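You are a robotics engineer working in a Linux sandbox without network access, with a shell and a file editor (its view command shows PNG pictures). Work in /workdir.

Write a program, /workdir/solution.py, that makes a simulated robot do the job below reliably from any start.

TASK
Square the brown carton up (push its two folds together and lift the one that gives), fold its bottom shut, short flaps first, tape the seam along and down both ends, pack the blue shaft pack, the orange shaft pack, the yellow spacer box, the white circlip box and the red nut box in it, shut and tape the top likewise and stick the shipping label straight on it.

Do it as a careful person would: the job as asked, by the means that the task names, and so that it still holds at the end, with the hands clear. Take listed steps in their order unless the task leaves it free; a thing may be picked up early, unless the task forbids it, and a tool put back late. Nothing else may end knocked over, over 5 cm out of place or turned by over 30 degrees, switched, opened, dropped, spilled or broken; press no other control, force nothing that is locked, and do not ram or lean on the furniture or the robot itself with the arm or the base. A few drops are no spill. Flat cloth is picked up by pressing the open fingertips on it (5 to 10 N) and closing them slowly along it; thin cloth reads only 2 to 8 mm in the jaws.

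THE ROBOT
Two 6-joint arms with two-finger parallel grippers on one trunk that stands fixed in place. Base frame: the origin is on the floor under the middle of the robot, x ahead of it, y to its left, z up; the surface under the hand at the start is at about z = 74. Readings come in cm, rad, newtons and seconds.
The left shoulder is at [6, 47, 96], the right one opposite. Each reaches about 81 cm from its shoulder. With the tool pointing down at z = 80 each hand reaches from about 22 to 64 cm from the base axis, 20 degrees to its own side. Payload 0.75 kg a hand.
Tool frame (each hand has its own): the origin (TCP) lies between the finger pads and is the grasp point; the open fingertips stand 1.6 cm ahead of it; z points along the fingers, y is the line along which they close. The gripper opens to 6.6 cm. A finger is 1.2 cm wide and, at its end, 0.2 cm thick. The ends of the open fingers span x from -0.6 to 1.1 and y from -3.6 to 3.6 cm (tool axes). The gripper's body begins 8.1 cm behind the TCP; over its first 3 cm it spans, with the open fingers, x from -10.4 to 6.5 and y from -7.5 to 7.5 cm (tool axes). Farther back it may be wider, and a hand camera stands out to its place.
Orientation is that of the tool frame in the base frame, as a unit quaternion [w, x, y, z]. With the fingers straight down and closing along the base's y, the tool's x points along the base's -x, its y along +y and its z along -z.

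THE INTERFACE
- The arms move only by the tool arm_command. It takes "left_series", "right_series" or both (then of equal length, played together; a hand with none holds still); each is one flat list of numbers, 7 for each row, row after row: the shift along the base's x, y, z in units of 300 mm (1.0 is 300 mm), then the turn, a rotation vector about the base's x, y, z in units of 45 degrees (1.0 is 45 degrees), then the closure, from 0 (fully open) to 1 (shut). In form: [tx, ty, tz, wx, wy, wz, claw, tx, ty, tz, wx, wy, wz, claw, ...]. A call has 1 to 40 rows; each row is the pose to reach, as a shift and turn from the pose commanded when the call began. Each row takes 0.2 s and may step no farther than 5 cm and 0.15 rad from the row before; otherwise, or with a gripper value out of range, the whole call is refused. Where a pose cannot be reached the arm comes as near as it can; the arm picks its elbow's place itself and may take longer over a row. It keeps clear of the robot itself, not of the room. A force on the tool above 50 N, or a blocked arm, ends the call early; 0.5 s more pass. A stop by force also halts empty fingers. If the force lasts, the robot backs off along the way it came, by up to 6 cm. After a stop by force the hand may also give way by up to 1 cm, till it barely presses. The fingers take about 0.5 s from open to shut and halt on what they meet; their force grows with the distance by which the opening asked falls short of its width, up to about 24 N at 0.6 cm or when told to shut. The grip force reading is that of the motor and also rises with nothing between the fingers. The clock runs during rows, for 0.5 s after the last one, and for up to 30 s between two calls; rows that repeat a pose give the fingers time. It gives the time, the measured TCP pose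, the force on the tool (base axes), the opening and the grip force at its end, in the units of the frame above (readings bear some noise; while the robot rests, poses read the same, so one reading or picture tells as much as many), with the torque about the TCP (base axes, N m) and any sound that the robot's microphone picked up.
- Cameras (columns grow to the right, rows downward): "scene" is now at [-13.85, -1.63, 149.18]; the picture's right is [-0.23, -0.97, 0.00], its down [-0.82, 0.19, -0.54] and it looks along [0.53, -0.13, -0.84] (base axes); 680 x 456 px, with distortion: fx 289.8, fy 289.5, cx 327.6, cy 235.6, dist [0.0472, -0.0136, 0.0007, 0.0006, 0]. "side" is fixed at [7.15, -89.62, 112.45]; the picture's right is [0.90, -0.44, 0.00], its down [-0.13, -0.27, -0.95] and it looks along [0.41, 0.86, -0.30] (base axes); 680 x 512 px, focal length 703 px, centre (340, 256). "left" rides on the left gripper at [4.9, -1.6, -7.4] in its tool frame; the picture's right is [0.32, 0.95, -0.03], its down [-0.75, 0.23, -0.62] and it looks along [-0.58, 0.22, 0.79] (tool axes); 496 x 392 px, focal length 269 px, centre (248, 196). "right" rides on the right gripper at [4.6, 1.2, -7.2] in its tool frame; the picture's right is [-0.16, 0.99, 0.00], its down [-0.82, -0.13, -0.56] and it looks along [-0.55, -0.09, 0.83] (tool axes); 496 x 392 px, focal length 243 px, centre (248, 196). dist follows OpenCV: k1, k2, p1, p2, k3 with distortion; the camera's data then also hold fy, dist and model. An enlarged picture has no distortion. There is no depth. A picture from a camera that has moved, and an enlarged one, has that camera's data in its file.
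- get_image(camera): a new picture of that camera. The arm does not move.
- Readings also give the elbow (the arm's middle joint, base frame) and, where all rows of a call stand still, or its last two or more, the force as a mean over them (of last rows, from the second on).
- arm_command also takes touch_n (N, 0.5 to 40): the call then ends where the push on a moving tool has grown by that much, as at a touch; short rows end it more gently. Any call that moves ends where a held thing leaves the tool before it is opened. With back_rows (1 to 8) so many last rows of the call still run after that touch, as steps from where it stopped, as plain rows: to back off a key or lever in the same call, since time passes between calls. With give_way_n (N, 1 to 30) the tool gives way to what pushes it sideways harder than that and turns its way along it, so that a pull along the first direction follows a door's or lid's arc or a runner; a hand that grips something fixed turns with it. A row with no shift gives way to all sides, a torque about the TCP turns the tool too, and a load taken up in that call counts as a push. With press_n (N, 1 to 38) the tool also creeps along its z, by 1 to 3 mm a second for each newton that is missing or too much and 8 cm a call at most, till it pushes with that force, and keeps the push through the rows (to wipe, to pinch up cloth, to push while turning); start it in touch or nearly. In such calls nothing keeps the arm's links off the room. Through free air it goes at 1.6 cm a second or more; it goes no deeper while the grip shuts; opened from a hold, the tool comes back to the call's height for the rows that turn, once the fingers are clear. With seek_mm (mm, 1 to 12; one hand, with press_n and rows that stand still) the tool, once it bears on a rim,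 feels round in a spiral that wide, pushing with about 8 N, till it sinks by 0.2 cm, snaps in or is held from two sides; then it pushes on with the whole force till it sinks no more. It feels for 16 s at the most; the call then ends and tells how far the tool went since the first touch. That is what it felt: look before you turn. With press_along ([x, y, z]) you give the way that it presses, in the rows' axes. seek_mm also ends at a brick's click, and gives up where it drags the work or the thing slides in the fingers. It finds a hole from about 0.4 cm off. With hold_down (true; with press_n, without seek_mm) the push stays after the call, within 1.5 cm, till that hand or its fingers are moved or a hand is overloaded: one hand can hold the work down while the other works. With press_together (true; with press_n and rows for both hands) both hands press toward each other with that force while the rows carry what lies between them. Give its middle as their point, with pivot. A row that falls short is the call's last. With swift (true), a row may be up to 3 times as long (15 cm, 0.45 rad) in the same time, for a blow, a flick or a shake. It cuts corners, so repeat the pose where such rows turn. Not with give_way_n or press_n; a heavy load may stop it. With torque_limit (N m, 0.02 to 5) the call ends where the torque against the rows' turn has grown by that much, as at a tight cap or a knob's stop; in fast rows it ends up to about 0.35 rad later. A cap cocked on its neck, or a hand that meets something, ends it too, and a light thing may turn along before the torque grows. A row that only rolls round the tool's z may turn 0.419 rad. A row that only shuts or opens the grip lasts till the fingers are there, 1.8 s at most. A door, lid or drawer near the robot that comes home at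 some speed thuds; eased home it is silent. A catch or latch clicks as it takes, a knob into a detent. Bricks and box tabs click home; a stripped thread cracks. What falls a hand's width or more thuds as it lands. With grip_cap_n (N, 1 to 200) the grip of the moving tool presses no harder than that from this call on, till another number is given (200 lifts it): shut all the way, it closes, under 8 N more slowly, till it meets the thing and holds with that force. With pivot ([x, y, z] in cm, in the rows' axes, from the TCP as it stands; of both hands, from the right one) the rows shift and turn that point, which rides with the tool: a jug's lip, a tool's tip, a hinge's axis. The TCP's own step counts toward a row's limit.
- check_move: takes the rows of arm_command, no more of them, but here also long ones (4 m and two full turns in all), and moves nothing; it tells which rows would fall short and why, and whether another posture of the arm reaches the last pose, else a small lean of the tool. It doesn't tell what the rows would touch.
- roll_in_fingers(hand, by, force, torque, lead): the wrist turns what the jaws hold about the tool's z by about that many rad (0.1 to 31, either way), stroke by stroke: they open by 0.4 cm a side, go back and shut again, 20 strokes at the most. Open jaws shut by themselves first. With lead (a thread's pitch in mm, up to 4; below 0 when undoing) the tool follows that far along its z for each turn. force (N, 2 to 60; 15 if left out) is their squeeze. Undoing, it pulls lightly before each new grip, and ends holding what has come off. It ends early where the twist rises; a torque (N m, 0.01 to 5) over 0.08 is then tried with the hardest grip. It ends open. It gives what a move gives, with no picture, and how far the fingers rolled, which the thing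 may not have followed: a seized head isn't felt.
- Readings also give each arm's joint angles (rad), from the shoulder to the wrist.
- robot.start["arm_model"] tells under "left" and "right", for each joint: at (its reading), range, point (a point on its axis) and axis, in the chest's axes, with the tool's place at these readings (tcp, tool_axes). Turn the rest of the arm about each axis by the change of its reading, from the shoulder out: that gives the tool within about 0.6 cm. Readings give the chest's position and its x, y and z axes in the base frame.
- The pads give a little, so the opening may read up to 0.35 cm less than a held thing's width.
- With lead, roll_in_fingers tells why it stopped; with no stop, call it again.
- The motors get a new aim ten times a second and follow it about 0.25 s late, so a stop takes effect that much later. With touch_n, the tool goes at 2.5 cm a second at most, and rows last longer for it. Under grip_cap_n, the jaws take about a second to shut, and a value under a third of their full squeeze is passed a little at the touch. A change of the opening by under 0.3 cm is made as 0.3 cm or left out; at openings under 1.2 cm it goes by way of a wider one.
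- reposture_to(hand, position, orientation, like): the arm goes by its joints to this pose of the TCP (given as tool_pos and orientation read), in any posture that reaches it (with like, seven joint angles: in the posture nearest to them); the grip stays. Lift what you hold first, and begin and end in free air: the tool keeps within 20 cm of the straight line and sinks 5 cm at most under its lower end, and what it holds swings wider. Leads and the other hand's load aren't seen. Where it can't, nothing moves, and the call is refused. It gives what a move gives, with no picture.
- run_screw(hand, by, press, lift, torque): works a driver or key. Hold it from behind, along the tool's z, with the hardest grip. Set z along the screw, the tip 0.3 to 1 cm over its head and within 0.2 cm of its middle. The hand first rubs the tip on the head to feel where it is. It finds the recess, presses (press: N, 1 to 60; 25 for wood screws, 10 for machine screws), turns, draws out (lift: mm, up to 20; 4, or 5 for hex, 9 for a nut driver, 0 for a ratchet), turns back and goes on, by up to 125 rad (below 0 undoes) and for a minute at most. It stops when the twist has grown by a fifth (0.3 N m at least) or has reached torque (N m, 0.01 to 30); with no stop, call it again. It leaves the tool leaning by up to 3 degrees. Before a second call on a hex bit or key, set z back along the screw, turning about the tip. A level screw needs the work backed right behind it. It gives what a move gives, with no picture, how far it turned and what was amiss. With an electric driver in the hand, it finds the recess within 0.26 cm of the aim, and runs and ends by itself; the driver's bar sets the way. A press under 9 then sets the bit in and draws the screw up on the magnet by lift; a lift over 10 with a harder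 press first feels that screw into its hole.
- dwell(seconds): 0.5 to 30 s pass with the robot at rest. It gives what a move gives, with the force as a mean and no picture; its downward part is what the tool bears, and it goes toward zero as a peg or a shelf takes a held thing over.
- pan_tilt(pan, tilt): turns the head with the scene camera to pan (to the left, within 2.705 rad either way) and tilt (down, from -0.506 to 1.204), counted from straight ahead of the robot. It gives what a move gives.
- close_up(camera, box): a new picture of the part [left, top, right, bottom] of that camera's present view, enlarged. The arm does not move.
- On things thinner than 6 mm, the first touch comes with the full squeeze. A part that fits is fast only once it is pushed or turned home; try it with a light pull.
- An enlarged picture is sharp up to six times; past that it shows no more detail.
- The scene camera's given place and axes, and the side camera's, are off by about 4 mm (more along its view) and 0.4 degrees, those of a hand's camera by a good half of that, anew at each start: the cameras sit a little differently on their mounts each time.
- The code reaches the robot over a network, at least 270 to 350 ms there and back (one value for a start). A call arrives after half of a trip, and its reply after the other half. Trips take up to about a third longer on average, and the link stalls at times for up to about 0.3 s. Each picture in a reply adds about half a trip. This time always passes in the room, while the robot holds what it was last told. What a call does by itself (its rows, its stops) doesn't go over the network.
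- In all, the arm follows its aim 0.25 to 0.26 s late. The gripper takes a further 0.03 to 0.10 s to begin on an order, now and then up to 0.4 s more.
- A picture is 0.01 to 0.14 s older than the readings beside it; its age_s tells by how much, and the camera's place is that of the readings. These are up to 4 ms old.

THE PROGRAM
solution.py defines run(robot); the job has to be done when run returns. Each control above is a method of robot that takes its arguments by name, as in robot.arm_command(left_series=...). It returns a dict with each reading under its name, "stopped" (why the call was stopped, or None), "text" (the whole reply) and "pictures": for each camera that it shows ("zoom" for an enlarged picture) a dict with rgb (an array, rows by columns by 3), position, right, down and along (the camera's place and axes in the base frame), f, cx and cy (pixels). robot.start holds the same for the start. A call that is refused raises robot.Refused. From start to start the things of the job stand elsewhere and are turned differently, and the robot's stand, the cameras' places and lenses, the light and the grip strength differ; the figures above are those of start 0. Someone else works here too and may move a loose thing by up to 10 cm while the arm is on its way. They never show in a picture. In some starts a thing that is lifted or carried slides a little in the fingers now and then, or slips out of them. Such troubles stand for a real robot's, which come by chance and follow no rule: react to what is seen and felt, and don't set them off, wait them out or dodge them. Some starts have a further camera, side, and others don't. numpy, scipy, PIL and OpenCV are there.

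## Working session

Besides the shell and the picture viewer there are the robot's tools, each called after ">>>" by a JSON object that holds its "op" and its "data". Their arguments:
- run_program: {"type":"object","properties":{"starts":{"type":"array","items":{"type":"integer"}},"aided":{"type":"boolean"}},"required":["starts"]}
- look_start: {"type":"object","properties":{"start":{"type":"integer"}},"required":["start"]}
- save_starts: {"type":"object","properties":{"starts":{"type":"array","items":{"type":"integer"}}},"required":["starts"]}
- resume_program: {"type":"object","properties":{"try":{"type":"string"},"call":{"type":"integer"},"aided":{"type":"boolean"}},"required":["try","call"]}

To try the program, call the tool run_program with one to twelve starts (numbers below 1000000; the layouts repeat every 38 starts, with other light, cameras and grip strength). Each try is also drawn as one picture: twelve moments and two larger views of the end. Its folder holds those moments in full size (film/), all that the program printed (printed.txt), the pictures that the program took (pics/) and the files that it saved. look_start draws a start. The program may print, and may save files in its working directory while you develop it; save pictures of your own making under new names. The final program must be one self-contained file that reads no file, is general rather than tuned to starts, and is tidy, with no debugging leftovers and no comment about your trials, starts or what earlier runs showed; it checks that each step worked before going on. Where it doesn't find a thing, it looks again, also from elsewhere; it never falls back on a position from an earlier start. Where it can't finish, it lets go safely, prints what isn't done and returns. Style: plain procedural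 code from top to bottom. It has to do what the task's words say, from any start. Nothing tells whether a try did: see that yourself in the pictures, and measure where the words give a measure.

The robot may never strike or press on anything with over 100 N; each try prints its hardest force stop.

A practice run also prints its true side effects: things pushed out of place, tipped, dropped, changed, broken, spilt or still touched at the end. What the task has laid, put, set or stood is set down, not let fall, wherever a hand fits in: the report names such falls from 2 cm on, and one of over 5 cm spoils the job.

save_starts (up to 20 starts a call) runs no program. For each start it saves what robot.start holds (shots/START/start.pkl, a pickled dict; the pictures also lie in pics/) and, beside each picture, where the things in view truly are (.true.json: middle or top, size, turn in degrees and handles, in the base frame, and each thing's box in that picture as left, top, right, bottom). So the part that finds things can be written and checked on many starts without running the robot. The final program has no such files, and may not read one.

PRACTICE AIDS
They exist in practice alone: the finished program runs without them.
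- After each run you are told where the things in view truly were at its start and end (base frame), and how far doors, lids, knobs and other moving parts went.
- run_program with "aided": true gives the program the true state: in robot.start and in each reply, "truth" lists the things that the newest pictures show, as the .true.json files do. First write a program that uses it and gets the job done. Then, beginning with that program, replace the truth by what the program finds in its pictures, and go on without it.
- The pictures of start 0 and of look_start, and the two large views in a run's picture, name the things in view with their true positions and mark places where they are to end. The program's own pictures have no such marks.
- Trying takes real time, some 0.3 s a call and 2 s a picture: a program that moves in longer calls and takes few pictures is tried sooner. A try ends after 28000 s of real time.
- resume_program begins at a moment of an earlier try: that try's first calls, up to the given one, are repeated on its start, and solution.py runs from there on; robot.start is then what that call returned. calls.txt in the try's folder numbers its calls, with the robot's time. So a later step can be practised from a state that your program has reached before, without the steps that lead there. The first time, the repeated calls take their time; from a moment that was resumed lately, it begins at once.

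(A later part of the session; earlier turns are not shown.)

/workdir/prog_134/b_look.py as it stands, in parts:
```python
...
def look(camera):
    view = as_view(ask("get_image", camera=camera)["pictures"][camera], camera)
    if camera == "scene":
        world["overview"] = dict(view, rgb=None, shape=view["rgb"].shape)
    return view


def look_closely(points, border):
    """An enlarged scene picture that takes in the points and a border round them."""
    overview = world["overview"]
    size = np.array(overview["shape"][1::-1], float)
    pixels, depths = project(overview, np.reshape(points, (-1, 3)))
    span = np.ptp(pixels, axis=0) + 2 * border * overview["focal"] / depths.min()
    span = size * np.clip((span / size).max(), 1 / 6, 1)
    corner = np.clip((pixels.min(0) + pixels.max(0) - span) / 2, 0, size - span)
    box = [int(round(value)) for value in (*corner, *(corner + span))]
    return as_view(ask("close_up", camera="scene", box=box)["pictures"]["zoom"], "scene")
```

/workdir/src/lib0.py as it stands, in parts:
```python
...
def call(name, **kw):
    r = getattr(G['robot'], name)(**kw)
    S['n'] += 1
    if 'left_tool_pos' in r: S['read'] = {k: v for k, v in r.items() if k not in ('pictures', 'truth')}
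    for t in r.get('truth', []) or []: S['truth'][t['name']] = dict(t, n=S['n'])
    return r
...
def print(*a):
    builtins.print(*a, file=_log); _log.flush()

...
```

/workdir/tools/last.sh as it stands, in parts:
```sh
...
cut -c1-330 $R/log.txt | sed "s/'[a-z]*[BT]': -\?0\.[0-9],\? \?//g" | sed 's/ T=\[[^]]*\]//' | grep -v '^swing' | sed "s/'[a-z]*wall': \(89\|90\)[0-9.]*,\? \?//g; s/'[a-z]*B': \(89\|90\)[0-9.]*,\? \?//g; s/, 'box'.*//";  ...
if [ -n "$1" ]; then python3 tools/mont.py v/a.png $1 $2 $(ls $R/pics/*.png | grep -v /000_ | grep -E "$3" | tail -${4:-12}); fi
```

View /workdir/v/a.png

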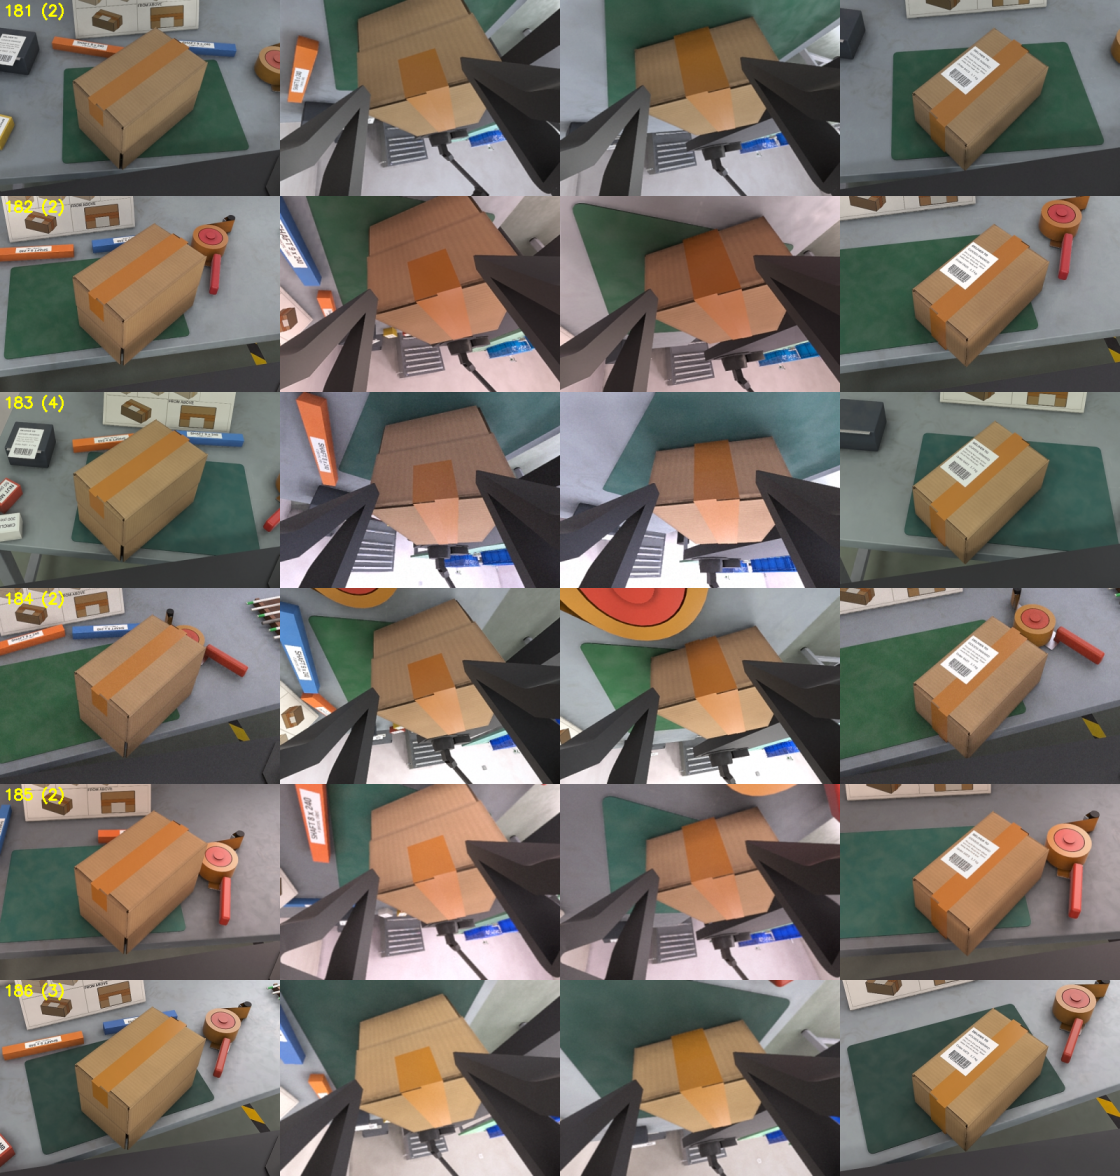

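View /workdir/v/b.png

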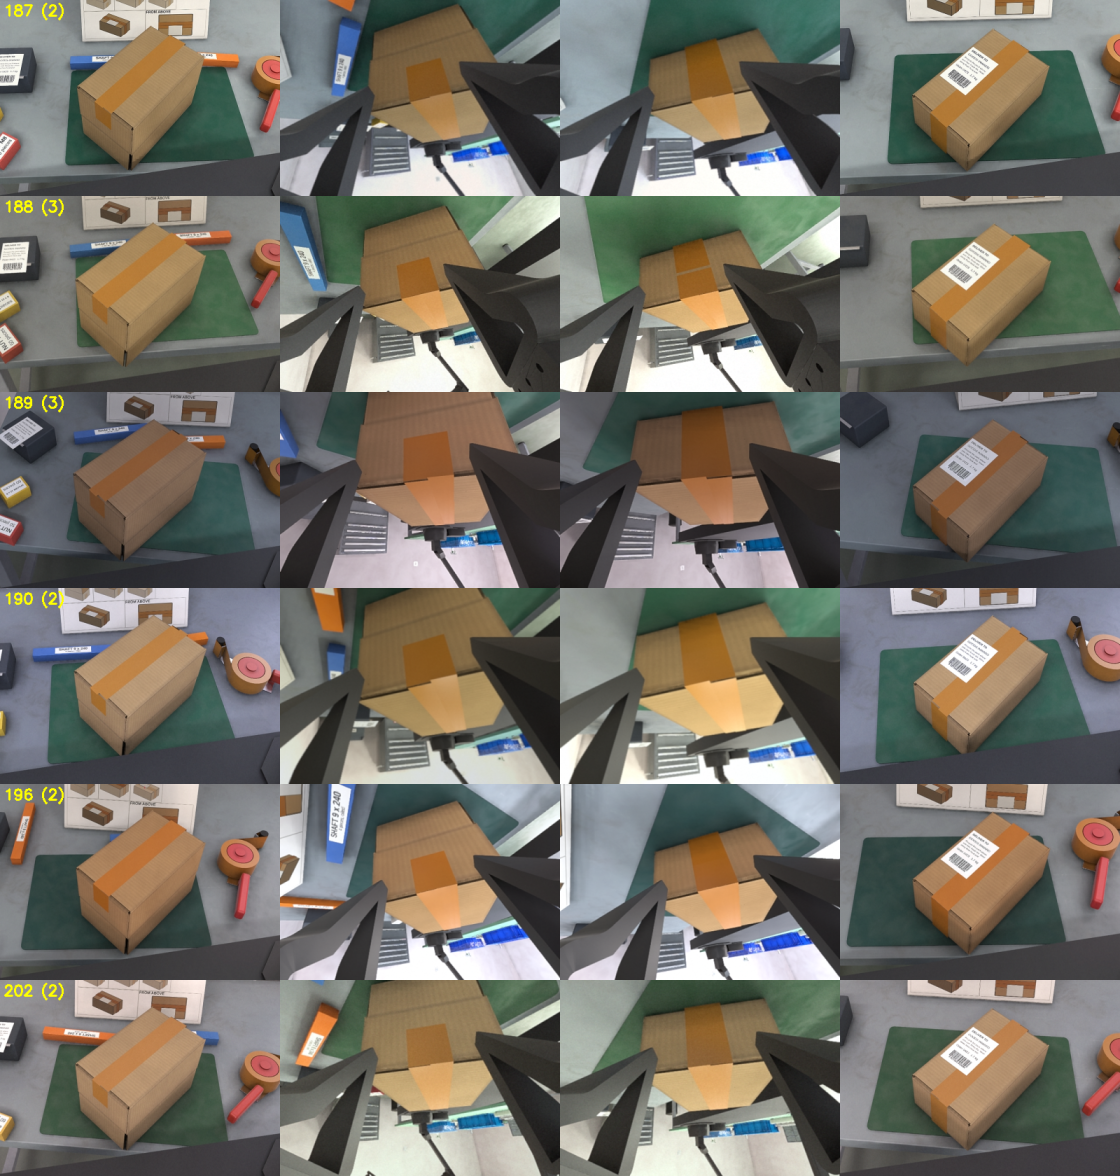

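```bash
cd /workdir; cmp solution.py exp/sol_134.py && echo same; for s in 182 187; do echo "== $s"; python3 - $s <<'EOF'
import sys
d='/workdir/runs/134_start'+sys.argv[1]
L=[l.split() for l in open(d+'/calls.txt') if l[0].isdigit()]
T=[float(l[1]) for l in L]; N=[l[3] for l in L]; dt=[0]+[round(b-a,1) for a,b in zip(T,T[1:])]
s=''
for k in range(190,430):
    if k%20==0: s+=f'\n[{L[k][0]} t{T[k]:.0f}] '
    s+=(str(dt[k]) if N[k]=='arm_command' else N[k][0].upper())+' '
print(s)
EOF
done; cat prog/j_tape.py
```

```text
same
== 182
G 2.3 1.9 2.9 1.2 2.0 2.2 6.4 1.2 1.5 
[201 t464] 4.8 C 1.9 2.1 1.6 5.2 1.7 1.7 1.6 C C 7.5 5.2 C 9.4 2.4 3.2 4.7 2.6 C 
[221 t521] 4.3 1.9 3.4 1.5 1.8 2.1 1.3 1.7 2.1 1.9 1.2 1.8 1.9 R 6.1 1.4 1.7 1.9 R 6.2 
[241 t564] 1.3 1.7 1.3 1.8 C C C 7.3 4.3 C 2.6 1.7 1.9 1.3 4.5 1.5 1.9 2.7 C 6.9 
[261 t634] 7.8 C 7.4 C 5.0 3.5 C 9.5 1.4 3.2 2.9 2.6 C 4.4 1.8 4.8 2.1 2.3 2.8 C 
[281 t693] 3.0 2.9 1.6 2.1 3.2 1.6 2.1 1.9 1.3 1.7 R 4.9 1.3 1.7 R 6.8 1.3 1.7 1.3 1.6 
[301 t734] C C C C 6.0 4.3 C 2.2 1.7 2.1 1.2 4.6 1.5 1.9 2.8 C 3.2 4.7 C 4.2 
[321 t800] 2.0 2.8 3.3 1.8 1.3 C 2.9 1.7 2.1 C 5.5 R 3.9 2.2 2.0 2.1 1.7 1.8 C R 
[341 t844] 4.4 C 2.5 1.8 2.0 1.4 7.4 C C 6.8 1.8 G 2.0 G 2.4 1.8 2.1 4.5 8.1 C 
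[361 t897] 6.1 C C 1.5 2.3 2.1 2.0 6.5 C 1.3 2.0 5.1 1.9 2.3 3.9 1.7 1.8 1.5 C C 
[381 t937] 1.5 1.7 5.4 4.4 6.2 C 1.5 1.7 2.3 2.1 3.8 2.3 C 4.8 1.9 1.6 5.1 9.2 1.8 2.4 
[401 t998] 1.9 1.3 1.3 1.3 2.1 2.2 7.5 1.4 C C C 8.5 G 7.8 5.8 8.2 C 2.2 1.7 1.9 
[421 t1058] 1.5 4.6 1.7 1.9 2.7 C 9.9 3.9 5.6 1.5 
== 187
1.9 2.5 C 4.2 1.8 1.8 1.3 2.7 1.9 4.3 
[201 t412] 1.3 1.9 5.1 1.3 1.8 1.3 1.8 C 7.6 4.7 1.3 C 2.9 1.7 1.9 1.2 1.9 4.5 1.3 1.8 
[221 t462] 5.2 1.2 1.9 1.2 1.9 C 7.6 4.7 1.4 C 3.0 1.8 2.5 C 3.4 4.9 4.0 C 4.9 6.1 
[241 t514] C 5.4 D 4.4 2.1 1.9 1.2 1.7 3.9 1.3 1.8 1.3 1.6 1.3 1.9 C 10.1 7.1 C 2.7 
[261 t572] 2.1 1.7 7.2 1.6 1.7 2.8 C C 9.1 G 2.8 G 2.3 1.9 1.5 1.2 3.0 2.2 7.1 1.5 
[281 t626] 4.7 C 2.0 2.0 1.7 5.0 1.6 2.7 1.7 C C 7.1 4.6 C 9.3 2.2 3.1 4.4 2.1 C 
[301 t681] 3.8 1.8 5.0 3.5 1.8 2.0 2.4 1.6 C 2.7 1.6 2.1 C 4.4 1.6 2.1 1.9 1.2 1.7 R 
[321 t724] 3.9 1.2 1.7 R 7.7 1.3 1.6 1.3 1.7 C C 6.5 5.7 C 3.4 2.1 2.9 3.3 1.7 1.0 
[341 t774] C 2.6 1.8 2.0 C 5.4 R 3.9 1.8 1.7 2.1 1.6 1.9 C R 5.5 C 2.4 1.9 1.9 
[361 t816] 1.4 7.8 C C 6.2 G 2.7 G 2.3 1.9 2.0 4.5 7.6 C 6.1 C C 1.5 2.3 1.5 
[381 t868] 2.1 1.8 6.3 C 1.3 1.8 5.1 1.9 2.3 3.7 1.7 1.9 1.5 C C 1.6 1.6 5.3 4.5 5.4 
[401 t917] C 1.3 2.0 2.3 2.1 3.1 2.3 C 4.7 1.9 1.5 5.9 7.3 2.3 1.8 1.3 1.2 1.3 2.9 2.3 
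[421 t972] 7.1 C C C 8.4 G 8.5 6.0 8.2 C 
# ------------------------------------------------------------------ taping

# The roller's way over the carton, as rows of u, height and the gun's slant.
UP_RIGHT_END = [(17.5, 0.8, -55), (14.7, 0.5, -55), (14.7, 3, -57), (14.7, 5.4, -58)]
OVER_EDGE = [(16, 6.5, -55), (15, 7.8, -40), (12.2, 7.5, -15)]
TO_MIDDLE = [(12.2, 7.5, -15), (12, 6.15, -15), (0, 6.15, -15)]
FROM_MIDDLE = [(0.5, 7.2, -10), (0.5, 6.15, -10), (-8, 6.15, 0), (-13.3, 6.15, 15)]
ROUND_EDGE = [(-14.5, 7, 30), (-16, 6.3, 45), (-15.8, 4.6, 56)]
DOWN_LEFT_END = [(-15.8, 4.6, 56), (-14.7, 4.4, 57), (-14.7, 2.2, 60), (-14.7, 0, 63)]
CUT_OFF = [(-15.4, 0, 35), (-20, 1, 35), (-20, 6, 20), (-19, 12, 0)]
BESIDE_GUN = (GUN, "table", "left")
TAB_HEIGHTS = (3.8, 1.4)   # where the tape has to show on the ends


def gun_on_carton(along_seam, height, slant):
    """The gun's middle and axes with its roller in the plane of the seam."""
    middle, axes, _ = things[CARTON]
    gun_axes = axes @ turn(Y, 90 - slant) @ turn(X, 90)
    return middle + axes @ [along_seam, 0, height] - gun_axes @ GUN_ROLLER, gun_axes


def taping_route(rows):
    """The right hand's poses for rows of the roller's way; with less slant where the arm would not reach."""
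    def route(way, height, slant):
        return [holding_at("right", gun_on_carton(way, height, slant))]

    return [route(*most_room("right", [(way, height, share * slant) for share in np.linspace(1, 0.44, 15)], route, (*solids, *HANDS, "table"), 0.7)[1])[0]
            for way, height, slant in rows]


def route_to_gun(slant, swivel=0, frame=None):
    """Poses that lead to the gun's handle, just behind the roll."""
    fingers = turn(Z, swivel) @ tool(lean(X, slant), x=X)
    return [in_frame(frame or things[GUN], GUN_GRIP + (slant - GUN_SLANT) / 35 * X + up * Z, fingers, 5.5) for up in (10, 3, 0)]


def take_gun():
    """Takes the gun without disturbing the left hand, even if that needs more than one try."""
    def best_grip():
        return most_room("right", itertools.product(GUN_SLANTS[:3], GUN_SWIVELS), route_to_gun, BESIDE_GUN, 0.9)

    for _ in range(3):
        try:
            find(GUN)
            note("roomiest", "gun", *best_grip())  # dev
            if best_grip()[0] < 0:
                slide_gun([GUN_SLANT])
            return take("right", GUN, functools.partial(route_to_gun, *best_grip()[1]))
        except Trouble as trouble:
            note("RETRY", str(trouble))  # dev
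            print(f"Trouble in taking the gun: {trouble}.")
            free_hand("right")
    raise Trouble("the gun cannot be taken")


def slide_gun(slants):
    """Slides the gun to the place nearest its own where it can be gripped at one of these slants while the carton is at the taping place."""
    def handy(place, enough):
        return (min(gap_to_others(GUN, block) for block in gun_blocks(*place[:2])) > enough - 0.9
                and most_room("right", zip(slants), lambda slant: route_to_gun(slant, 0, place), BESIDE_GUN, enough)[0] >= enough)

    middle, axes, half = world.setdefault("gun's place", find(GUN))
    shifts = sorted((length([x, y, yaw / 10]), x, y, yaw) for x in range(-6, 15) for y in range(-6, 7) for yaw in (0, 9, -9, 18, -18))
    for size, x, y, yaw in shifts:
        goal = middle + [x, y, 0], turn(Z, yaw) @ axes, half
        with carton_imagined(world["taping place"], SHUT, world["lower flaps"]):
            if not handy(goal, min(1.2 + size, 1.8)):
                continue
        note("slide gun", x, y, yaw, shift_between(goal, things[GUN]))  # dev
        if shift_between(goal, things[GUN]) < 0.5:
            return
        room, grip = most_room("right", itertools.product(GUN_SLANTS, GUN_SWIVELS),
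                               lambda *grip: route_to_gun(*grip) + route_to_gun(*grip, goal)[::-1], BESIDE_GUN)
        note("roomiest", "slide", room, grip)  # dev
        if room > 0:
            reach_round("right", GUN, functools.partial(route_to_gun, *grip))
            close_on("right", GUN)
            move(step=0.6, swing=2, hold=1, right=[holding_at("right", goal)])
            leave("right", goal)
            return park("right")


def put_gun_back():
    (middle, axes, _), own = find(GUN), world["gun's place"]
    if length(middle - own[0]) > 3.5 or np.degrees(angle_between(axes, own[1])) > 22:
        slide_gun(GUN_SLANTS)


def beside_seam(up):
    """The pose in which one pad of the left hand holds the carton down at its far edge, out of the gun's way."""
    fingers = tool(lean(heading(-35), 58), x=-Z) @ turn(Z, -40)
    return on_carton([-4, 6.8, CARTON_HALF[2] + 0.3 + up] + FULL_OPENING / 2 * fingers[:, 1], fingers, FULL_OPENING)


def roll_on(rows, push):
    """Rolls through the rows, and presses from the second on.

    Where the arm goes farther than the carton lets the roller, the gun has tilted in the jaws; the arm then follows up.
    """
    move(step=0.8, swing=4, right=taping_route(rows[:1]))
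    for row in rows[1:-1]:
        for _ in range(3):
            move(step=0.6, swing=4, hold=2, push={"left": -22 * Z - 0.7 * push * FLAT, "right": push},
                 left=[pose_sent("left")], right=taping_route([row]))
            middle, axes = carried_frame("right")
            roller, give = middle + axes @ GUN_ROLLER, push + 10 * (push @ axes[:, 1]) * axes[:, 1]
            beyond = (roller - on_carton([row[0], 0, row[1]], axes, 0)[0]) @ unit(push)
            back = -beyond * give / (give @ unit(push))
            axes = matrix_of(np.cross(axes[:, 0], back) / (GUN_ROLLER - GUN_GRIP)[0]) @ axes
            note_grip("right", GUN, (roller + back - axes @ GUN_ROLLER, axes))
            dev_gun("on %.2f" % beyond)  # dev
            if beyond < 0.35:
                break
    move(step=0.6, swing=4, right=taping_route(rows[-2:]))
    dev_gun("rolled")  # dev


def lift_roller(rows):
    """Eases the roller off the carton and looks how the gun sits in the jaws by now."""
    move(step=0.7, swing=5, push={"left": -22 * Z, "right": 0 * Z}, left=[pose_sent("left")], right=taping_route(rows))
    see_in_hand("right")
    dev_gun("seen")  # dev


def run_tape(force):
    """Rolls the tape up the right end, along the seam and down the left end, and cuts it."""
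    travel("right", taping_route([(19, 9, -22)] + UP_RIGHT_END + TO_MIDDLE + ROUND_EDGE))
    see_in_hand("right")
    link["sounds"] = ""  # dev
    lift_roller(UP_RIGHT_END[:1])
    roll_on(UP_RIGHT_END, -force * see_shut()[1])
    lift_roller(OVER_EDGE)
    roll_on(TO_MIDDLE, -force * Z)
    exert(left=0 * Z)
    move(left=[shifted("left", Z), astride_seam("left", 35, 4)])
    travel("left", [beside_seam(up) for up in (4, 0)])
    move(step=1, left=[beside_seam(0)])
    exert(left=-22 * Z)
    lift_roller(FROM_MIDDLE[:1])
    _, u, _ = see_shut()
    roll_on(FROM_MIDDLE, -force * Z)
    lift_roller(ROUND_EDGE)
    roll_on(DOWN_LEFT_END, force * u)
    move(step=0.6, swing=3, right=taping_route(CUT_OFF[:1]))
    lift_roller(CUT_OFF[1:2])
    move(step=1, swing=4, right=taping_route(CUT_OFF[2:]))
    exert(left=0 * Z)
    move(left=[beside_seam(4)])
    park("left")


def tape_shows(view, spots):
    """For each spot (u, height) in the plane of the seam, whether it is more strongly coloured than the board on both sides, or glints."""
    middle, axes, _ = things[CARTON]
    points = np.array([[[way, side, height] for side in (-1.2, 1.2, -4.2, 4.2)] for way, height in spots])
    pixels = project(view, middle + points @ axes.T)[0].astype(np.float32)
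    red, _, blue = cv2.remap(colour_logs(view, 2.0), pixels, None, cv2.INTER_LINEAR, borderMode=cv2.BORDER_REPLICATE).T
    contrast = (red - blue)[:2].mean(0) / (red - blue)[2:].max(0) + 3 * (red[:2].mean(0) - red[2:].max(0))
    dev_view("tape", view, pixels=pixels); note("tape", contrast)  # dev
    hidden = cv2.remap(hidden_part(view).astype(np.uint8), pixels, None, cv2.INTER_NEAREST).any(1)
    return (contrast > 1.35) & (hidden | (np.abs(red[2] - red[3]) < 0.3))


def tape_on_top_and_left_end():
    """Looks at the flaps, which no hand is on. Without tape they are not shut: half open, they can have the same outline."""
    see_standing(world["upper flaps"], SHUT, (46, 90, 46, 90), HALF_OPEN, (0, 55, 0, 55), (0, 38, 0, 38), (33, 85, 0, 85), (0, 85, 33, 85),
                 (-25, 0, 0, 0), (-25, 85, 40, 85))
    if max(world["upper flaps"][::2]) < 12:
        return False
    spots = [(-CARTON_HALF[0], height) for height in TAB_HEIGHTS] + [(way, CARTON_HALF[2]) for way in range(-12, 13, 3)]
    taped = tape_shows(look_closely(corners_of(*things[CARTON]), 3), spots)
    if taped[2:].sum() > 3:
        see_standing(SHUT, spread=2)
    elif world["upper flaps"][2] > 72:
        see_standing(HALF_OPEN, spread=2)
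    return taped.all()


def tape_on_right_end():
    """The scene camera cannot see this end; the right hand's can."""
    def route(back, up, slant):
        return [on_carton([END + back, 0, up], tool(lean(-X, slant), x=-Z), FULL_OPENING)]

    travel("right", route(*roomiest("right", itertools.product((6, 9), (7, 10), (25, 15, 35)), route)))
    view = look("right")
    park("right")
    return tape_shows(view, [(CARTON_HALF[0], height) for height in TAB_HEIGHTS]).all()


def seal():
    """Shuts the carton and tapes it; again as long as the tape shows a gap."""
    forces = [7, 8.5]
    while not (tape_on_top_and_left_end() and tape_on_right_end()):
        if not forces:
            raise Trouble("the tape does not lie all along the seam and down both ends")
        if shift_between(things[CARTON], (*standing_frame(*world["taping place"]), CARTON_HALF)) > 2.5:
            if max(world["upper flaps"]) < 15:
                carry_by_flaps(world["taping place"])
            elif not world["packed"]:
                carry_by_ends(world["taping place"])
        if abs(world["corner angle"] - 90) > 3 and not world["packed"]:   # a squeeze from the ends squares it again
            note("RESQUARE", world["corner angle"])  # dev
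            carry_by_ends(world["taping place"])
        fold_shut()
        take_gun()
        run_tape(forces.pop(0))
        put_down("right", things[GUN])
        park("right")
```

```bash
cd /workdir && cat > tools/pc.py <<'EOF'
# pc.py RUN cols scale call... : pictures taken at these calls
import sys,glob,cv2,numpy as np
d='/workdir/runs/'+sys.argv[1]; cols=int(sys.argv[2]); sc=float(sys.argv[3])
calls=[int(l.split()[0]) for l in open(d+'/calls.txt') if l[0].isdigit() and l.split()[3] in ('close_up','get_image')]
pics=sorted((f for f in glob.glob(d+'/pics/*.png') if not f.split('/')[-1].startswith('000')),key=lambda f:int(f.split('/')[-1].split('_')[0]))
print(len(calls),len(pics)); m=dict(zip(calls[::-1],pics[::-1])); ims=[]
for c in map(int,sys.argv[4:]):
    i=cv2.resize(cv2.imread(m[c]),(int(680*sc),int(455*sc)),interpolation=cv2.INTER_AREA); cv2.putText(i,str(c),(5,22),0,0.7,(0,255,255),2); ims.append(i)
ims+=[0*ims[0]]*(-len(ims)%cols)
cv2.imwrite('/workdir/v/a.png',np.vstack([np.hstack(ims[k:k+cols]) for k in range(0,len(ims),cols)]))
EOF
python3 tools/pc.py 134_start182 3 0.7 214 220 245 262 273 280 301 319 326; cp v/a.png v/b.png; python3 tools/pc.py 134_start187 3 0.7 294 300 309 313 330 341
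```

```text
213 213
204 204
```

View /workdir/v/b.png

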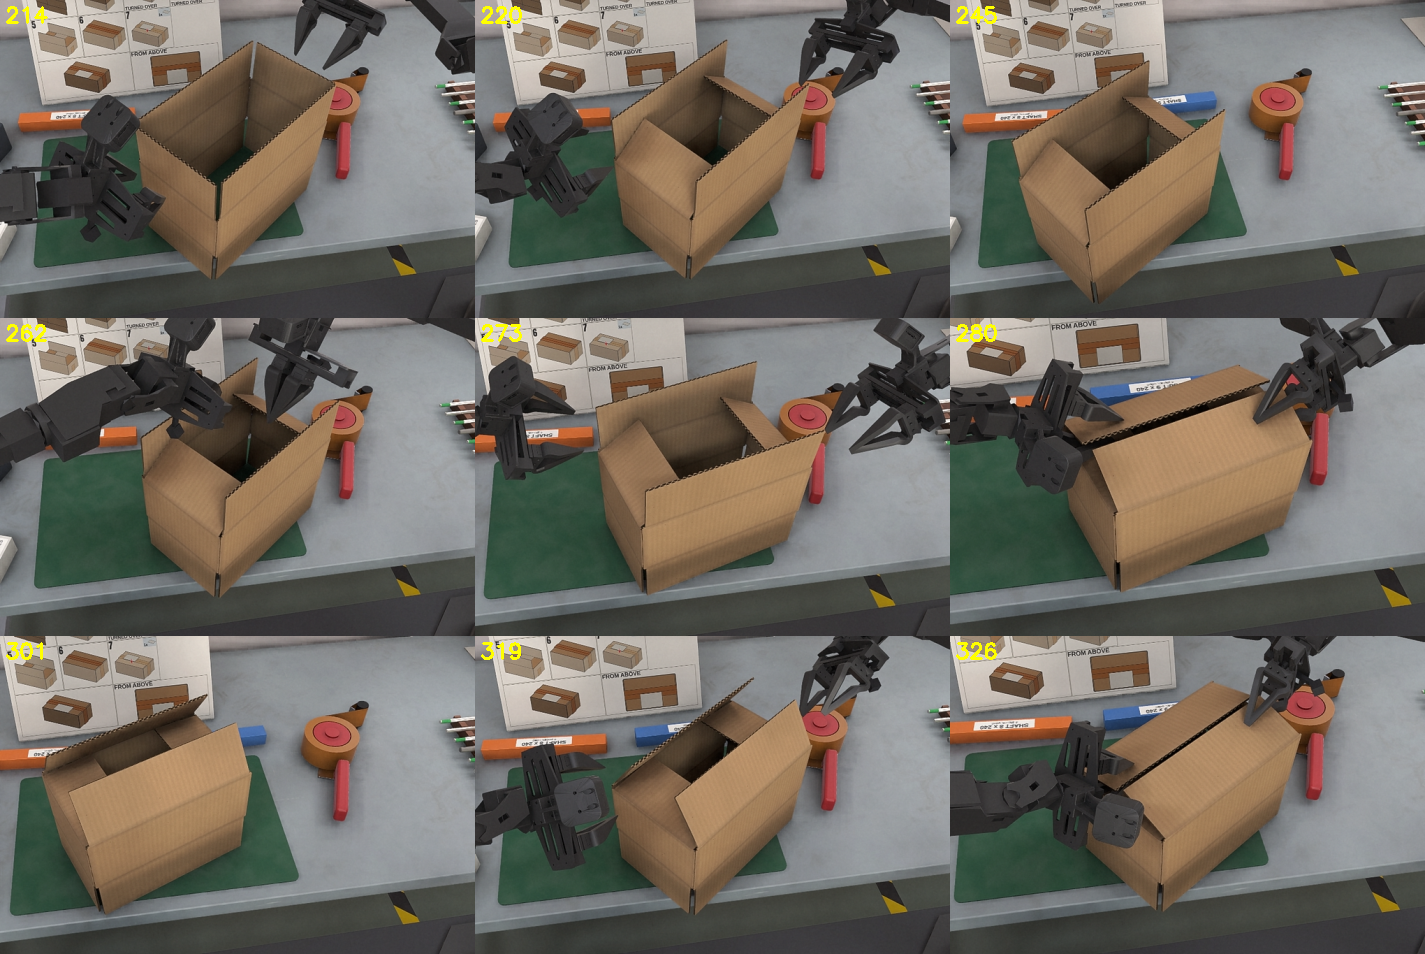

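View /workdir/v/a.png

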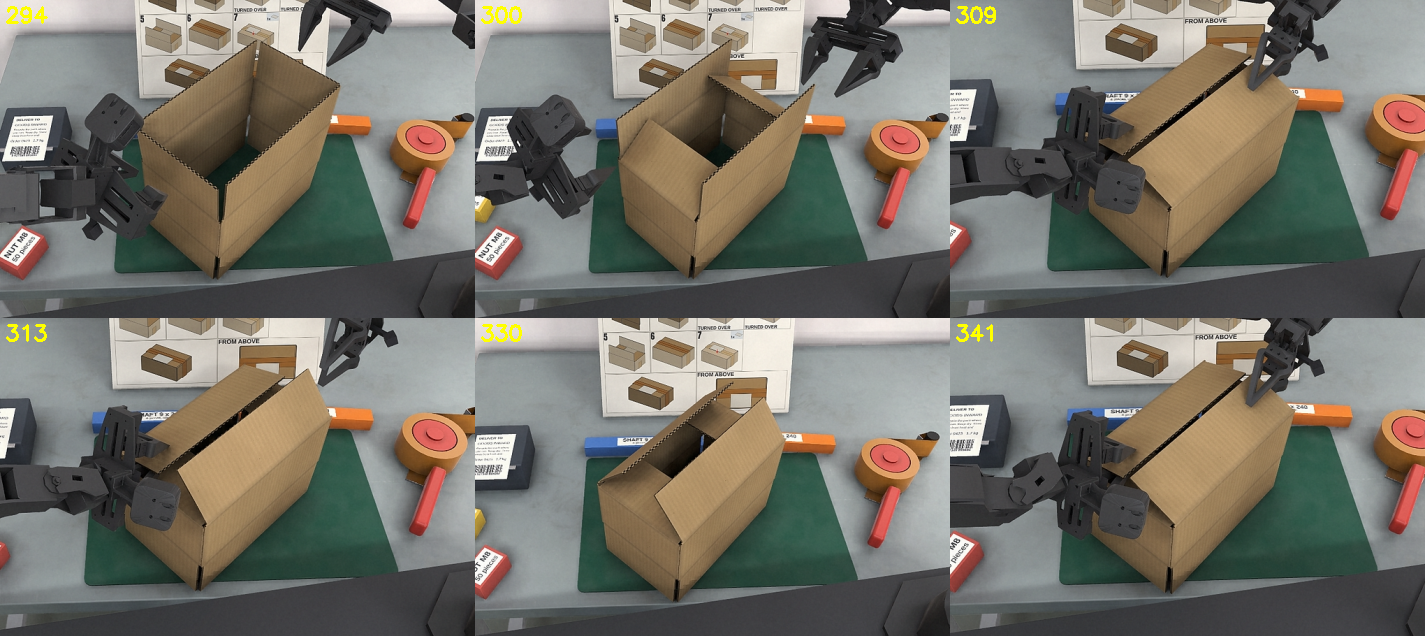

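```bash
cd /workdir && cat > exp/probe.py <<'EOF'
def run(robot):
    s = robot.start
    for h in ("left", "right"): print(h, *[s[f"{h}_{k}"] for k in ("tool_pos", "joint angles", "wrist_force", "wrist_torque", "width")])
    print(s["stopped"])
    for cam in ("scene", "right", "left"):
        r = robot.get_image(camera=cam)
    robot.close_up(camera="scene", box=[200, 120, 460, 294])
EOF
cp exp/probe.py solution.py; cat > tools/last4.py <<'EOF'
from PIL import Image
import glob,sys
ims=[Image.open(f).convert('RGB') for f in sorted(glob.glob(f'/workdir/runs/{sys.argv[1]}_*/pics/*.png'))][-4:]
o=Image.new('RGB',(1176,848))
for i,p in zip(ims[1:],((680,0),(680,400),(0,0))): o.paste(i,p)
o.paste(ims[0].resize((585,392)),(0,456))
o.save('/workdir/v/a.png')
EOF
```

```text
(no output)
```

>>> {"op": "resume_program", "data": {"try": "134_start182", "call": 222, "aided": true}}

```text
start 182: the simulator could not run this start; take another
```

```bash
cd /workdir && cp exp/sol_134.py solution.py; python3 tools/last4.py 135
```

```text
Traceback (most recent call last):
  File "/workdir/tools/last4.py", line 6, in <module>
    o.paste(ims[0].resize((585,392)),(0,456))
            ~~~^^^
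IndexError: list index out of range
```

View /workdir/v/a.png

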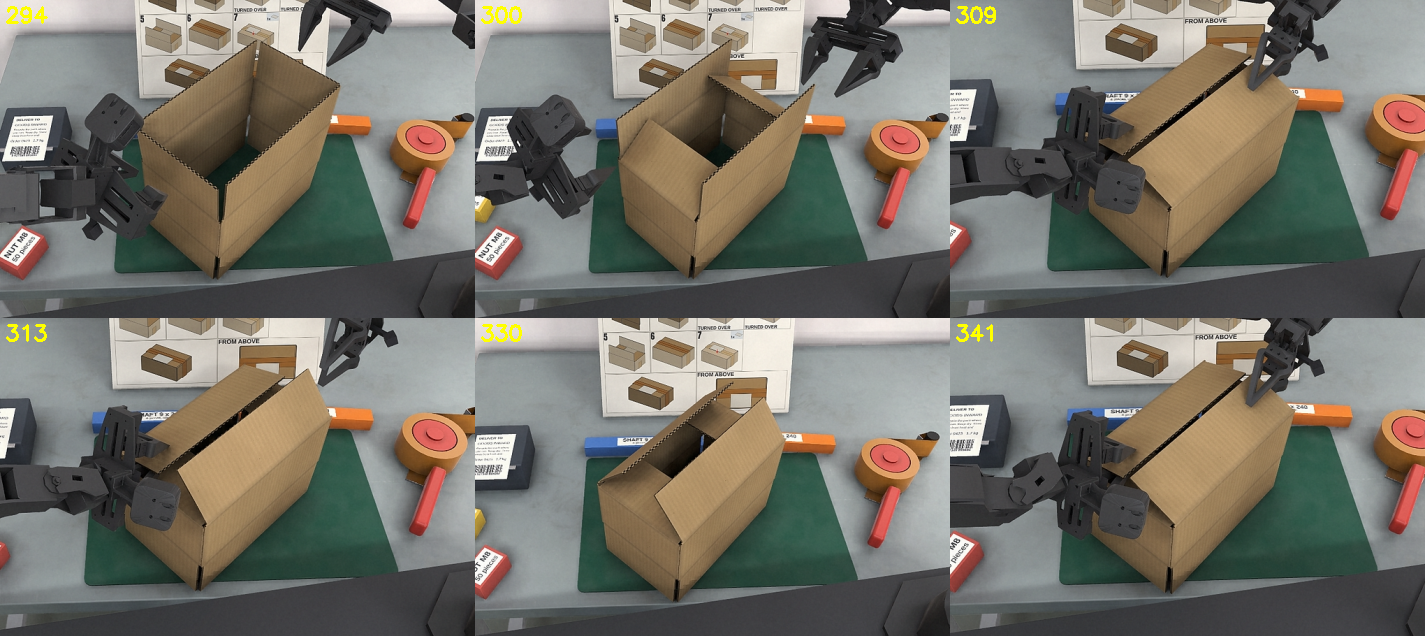

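```bash
cd /workdir; ls runs | tail -3; ls runs/134_start182/film; df -h /workdir /tmp | cat; free -m | head -2; python3 - 196 <<'EOF'
import sys
d='/workdir/runs/134_start'+sys.argv[1]
L=[l.split() for l in open(d+'/calls.txt') if l[0].isdigit()]
T=[float(l[1]) for l in L]; N=[l[3] for l in L]; dt=[0]+[round(b-a,1) for a,b in zip(T,T[1:])]
s=''
for k in range(360,500):
    if k%20==0: s+=f'\n[{L[k][0]} t{T[k]:.0f}] '
    s+=(str(dt[k]) if N[k]=='arm_command' else N[k][0].upper())+' '
print(s)
EOF
```

```text
134_start202
135_start182
dry26.pkl
00_0s.png
01_52s.png
02_112s.png
03_175s.png
04_272s.png
05_441s.png
06_696s.png
07_906s.png
08_1120s.png
09_1318s.png
10_1623s.png
11_1929s.png
Filesystem      Size  Used Avail Use% Mounted on
/dev/vda        252G   28G   54G  35% /
/dev/vda        252G   28G   54G  35% /
               total        used        free      shared  buff/cache   available
Mem:            3984         397        3444          13         393        3587

[361 t859] 5.0 6.6 4.9 C C C C C C 5.0 G 1.8 G 2.2 2.4 1.8 2.8 1.5 1.6 1.4 
[381 t897] G 2.0 G 1.8 G 2.4 2.2 2.0 2.5 5.8 C C 5.2 2.1 1.2 1.6 1.6 4.3 5.1 C 
[401 t939] C C C C 5.4 G 1.8 G 3.0 2.1 2.0 2.8 2.0 2.1 2.4 6.1 2.2 1.3 1.8 1.2 
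[421 t979] 1.2 1.2 1.9 2.2 6.7 8.6 2.8 G 1.8 G 2.2 2.0 1.7 2.1 1.2 1.8 1.3 1.8 1.8 R 
[441 t1031] 8.7 2.8 1.3 1.6 1.2 1.9 C C C C C 5.5 G 1.8 G 2.3 2.2 1.8 8.8 3.6 
[461 t1071] 1.3 1.6 1.4 G 2.3 G 1.8 G 2.5 2.2 2.0 2.5 9.0 C C 5.2 2.0 1.3 2.0 1.6 
[481 t1114] 4.3 4.8 C C 5.6 G 1.8 G 3.0 2.0 2.1 2.4 2.0 2.1 2.4 8.9 2.5 C C 4.6 
```

```bash
cd /workdir && cat prog/i_take.py; grep -n '^def ' prog/l_pack.py | cut -c1-110
```

```text
# ------------------------------------------------------------------ taking things and setting them down

GUN_GRIP, GUN_ROLLER, GUN_HANDLE = np.array([-3.3, -1.7, -1.4]), np.array([14.5, -5.15, 0.0]), 2.4
GUN_SLANT = 38   # leaning so, the fingers lie along enough of the handle to hold it against the roller's push
GUN_SLANTS, GUN_SWIVELS = range(GUN_SLANT, -15, -6), (0, 7, -7)
LIKELY_WEIGHTS = {**dict.fromkeys(PACKS, 5.5), **dict(zip(BOXES, (3.0, 1.6, 3.0))), GUN: 3.5, LABEL: 0.0}


def check_unmoved(hand, name):
    """Looks at a thing from the hand that is about to take it. Where two sightings differ by little, their mean is taken."""
    before, view = things[name][0], look(hand)
    if not (confirmed(name, view) or confirmed(name, look_closely(corners_of(*things[name]), 5))):
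        spotted(name, view, 0.8)
        raise Trouble(f"the {name} was moved")
    middle, axes, half = things[name]
    if length(middle - before) < 0.9:
        note_place(name, ((middle + before) / 2, axes, half))


def come_around(hand, name, route):
    """Takes a hand through the first two poses of route() to a thing, and watches on the way that this stays where it is."""
    travel(hand, route())
    for last in (False, True):
        check_unmoved(hand, name)
        move(**{hand: route()[1:2]})
        as_seen = things[name]
        if last or confirmed(name, look(hand)):
            return note_place(name, as_seen)
        note("NEAR", name)  # dev
        move(**{hand: route()[:1]})


def gripped(hand, name):
    width = GUN_HANDLE if name == GUN else 2 * things[name][2][1]
    return -1.0 < reading(hand, "width") - width < 1.4


def balls_of(blocks):
    """Rows of x, y, z and radius of balls that fill the blocks."""
    return np.array([[*(middle + way * axes[:, 0]), length(half[1:])] for middle, axes, half in blocks
                     for way in np.linspace(-1, 1, int(half[0] / half[1]) + 1) * (half[0] - half[1])])


def note_grip(hand, name, frame):
    """Notes that a hand holds a thing whose middle and axes are now as the frame gives them."""
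    (tip, fingers), (middle, axes) = pose_now(hand), frame[:2]
    balls = balls_of(gun_blocks(middle, axes) if name == GUN else [(middle, axes, things[name][2])])
    balls[:, :3] = (balls[:, :3] - tip) @ fingers
    arms[hand].update({"holds": name, "grip": ((tip - middle) @ axes, axes.T @ fingers), "load": balls, "weight": world["weights"][name],
                       "weight point": (middle - tip) @ fingers, "working point": (middle + axes @ GUN_ROLLER * (name == GUN) - tip) @ fingers})
    solids.pop(name, None)


def squeeze(hand, name):
    """Shuts the jaws as hard as a thing needs it. The grip for a heavy box would dent a light one."""
    set_jaws(0, [hand], float(np.clip(3.3 * world["weights"][name], 8, 17)) if name in BOXES else 20 if name in PACKS else 200)


def close_on(hand, name):
    """Shuts the jaws on a thing, which squares itself up between them."""
    if held_up_by(hand) > 0.8:
        raise Trouble(f"the fingers do not get round the {name}")
    squeeze(hand, name)
    show("grip " + name, [hand])  # dev
    if not gripped(hand, name):
        raise Trouble(f"the {name} is not in the jaws")
    (tip, fingers), (middle, axes, _) = pose_now(hand), things[name]
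    squared = matrix_of(np.cross(axes[:, 1], fingers[:, 1]) * np.sign(axes[:, 1] @ fingers[:, 1])) @ axes
    offset = (tip - middle) @ axes * [1, 0, 1] + GUN_GRIP * Y * (name == GUN)
    note_grip(hand, name, (tip - squared @ offset, squared))
    things[name], arms[hand]["first grip"] = lying_under(name, carried_frame(hand)), arms[hand]["grip"]


def reach_round(hand, name, route):
    """Brings the open jaws round a thing. route() gives the poses that lead there, from where the thing was last seen."""
    come_around(hand, name, lambda: route() + [(route()[-1][0] + 5 * Z, *route()[-1][1:])])
    move(step=0.7, hold=1, **{hand: route()[2:]})


def rise(hand, up):
    """Raises a hand slowly and gives the height at which it comes to rest."""
    move(step=0.5, hold=2, **{hand: [shifted(hand, up * Z)]})
    return reading(hand, "tool_pos")[2]


def weigh(hand, name, sag):
    """Notes a box as heavier, and grips it harder, if the hand has come to rest lower with it than without it."""
    levers = point_rates(hand, arms[hand]["joints"][None], np.zeros(3))[1][0, 2]
    give = (levers ** 2 * (1 + LOAD_FRICTION) / JOINT_STIFFNESS).sum() / 100
    arms[hand]["weight"] = world["weights"][name] = arms[hand]["weight"] + np.clip(0.75 * sag / give, 0, 0.75 * LIKELY_WEIGHTS[name])
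    note("weighed", name, sag / give, world["weights"][name])  # dev
    squeeze(hand, name)


def take(hand, name, route):
    """Grips a thing and lifts it."""
    def lift(up):
        height = rise(hand, up)
        show("trial" if up == 2 else "lifted", [hand])  # dev
        if held_up_by(hand) < -1.2:
            spare = strength_to_spare(hand, *pose_now(hand), arms[hand]["weight"])
            world["weights"][name] += 0.8 + np.clip(spare / 7, 0, 0.8 if name in PACKS else 2)
            move(step=0.5, **{hand: [on_table]})
            raise Trouble(f"the {name} is too heavy at this reach")
        return height

    reach_round(hand, name, route)
    heights_when_empty = [rise(hand, up) for up in (2, -2) if name in BOXES]
    close_on(hand, name)
    on_table = pose_sent(hand)
    height = lift(2)
    if name in BOXES:
        weigh(hand, name, heights_when_empty[0] - height)
    lift(8 if name == GUN else 3)
    if not gripped(hand, name):
        raise Trouble(f"the {name} has slipped out")


def holding_at(hand, frame):
    """The pose that brings what a hand holds to this middle and these axes."""
    return in_frame(frame, *arms[hand]["grip"], arms[hand]["opening"])


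def carried_frame(hand):
    (tip, fingers), (offset, grip) = pose_now(hand), arms[hand]["grip"]
    return tip - fingers @ grip.T @ offset, fingers @ grip.T


def lying_under(name, frame):
    """A thing as it would lie on the table right under this middle and these axes."""
    return frame[0] * FLAT + things[name][0][2] * Z, turn(Z, yaw_of(frame[1][:, 0])), things[name][2]


def see_in_hand(hand):
    """Corrects the noted grip by a picture, since a thing may slide or swing between the pads."""
    name, (middle, axes), grip = arms[hand]["holds"], carried_frame(hand), arms[hand]["grip"][0]
    if not gripped(hand, name):
        raise Trouble(f"the {name} has slipped out")

    def block(numbers):
        turned = axes @ matrix_of(np.radians(numbers[3:]))
        return middle + axes @ (grip + numbers[:3]) - turned @ grip, turned, things[name][2]

    def shape(numbers):
        return looks_of(name, block(numbers))[0]

    guesses = [np.array([0, 0, 0, 0, swing, 0]) for swing in (0, 6, -6, 12, -12, 18, -18, 25, -25, 33, -33)]
    view = look_closely(np.vstack(shape(guesses[0])), 5)
    hidden = hidden_part(view, as_parts(solids[CARTON]) if middle[2] < things[CARTON][0][2] + 5 else ())
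    numbers, agreement, seen = best_fit(view, name.split()[0], hidden, shape, guesses, [0.5, 0.1, 0.4, 2, 8, 4 if name == GUN else 0.5])
    dev_view("held", view, parts=shape(numbers)); note("in hand", name, numbers, agreement, seen, dev_off(name, block(numbers)))  # dev
    if agreement > 0.65 and seen > 0.25:
        note_grip(hand, name, block(numbers))


def put_down(hand, block):
    """Sets what a hand holds on the table, to lie like this block. The table rights a gun that has tilted in the jaws."""
    if arms[hand]["holds"] == GUN:
        arms[hand]["grip"] = arms[hand]["first grip"]
    route = [holding_at(hand, (block[0] + up * Z, block[1])) for up in (10 if arms[hand]["holds"] == GUN else 5, 3, 1, 0.5, 0)]
    travel(hand, route)
    move(step=1, **{hand: route[1:2]})
    for pose in route[2:]:
        move(step=0.5, hold=1, **{hand: [pose]})
        note("lowered", held_up_by(hand))  # dev
        if held_up_by(hand) > 0.6:
            break
    leave(hand, block)


def leave(hand, block):
    note_place(arms[hand]["holds"], block)
    release(hand, FULL_OPENING)
    withdraw(hand, 7)


def release(hand, opening):
    let_go_of_load(hand)
    move(hold=1, **{hand: [pose_sent(hand)]})
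    set_jaws(opening, [hand])
16:def splay_flaps():
28:def leaning_fingers(end, slant, sideways):
32:def around(block, end, slant, sideways, back=0.0, offset=0.0, play=1.8):
42:def route_around(block, grip, offset=0.0):
46:def weight_to_allow(name):
51:def likely_grips(hand, name, block, grips, offset, weight, margin=0.08, least=0.0):
62:def room_to_grip(hand, name, block, grip):
67:def route_into(hand, name, slot, slant, pitch, carried_at, opening):
75:def room_to_lower(hand, name, slot, slant, pitch):
79:def packing_plan(name, block, slots, reserve=0.0):
100:def clear_of_carton(block):
104:def can_be_packed(name, block, slots, reserve):
112:def drawn(block, offset, swing, pull, lift=0.0):
119:def stages_of(name, draws):
128:def drawing_route(name, draw, grip):
137:def trips(before, after, offset):
143:def upright(grips, most):
148:def search_draws(name, slots, careful, least):
198:def drawing_plan(name, slots, careful):
202:def plan_without_boxes(name, slots, careful):
209:def cleared_drawing_plan(name, slots, careful):
219:def draw_nearer(name, draws, grip):
244:def raking_route(name, side, share, yaw, angle, beyond):
253:def raking_plan(name):
266:def rake_nearer(name):
285:def moving_plan(name, suits):
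313:def shifting_plan(name, hand, grip):
328:def shift_box(name, hand, grip, shift):
340:def move_aside(name, hand, grip, goal):
353:def well_placed(name, zones, margin, block):
361:def clear_boxes(zones, rounds):
372:def make_room():
382:def shift_carton(place):
389:def bring_nearer(name, slots):
407:def slipped_in(name, slots):
427:def put_in(name, slots, hand, grip, slot, slant):
464:def pack(name):
```

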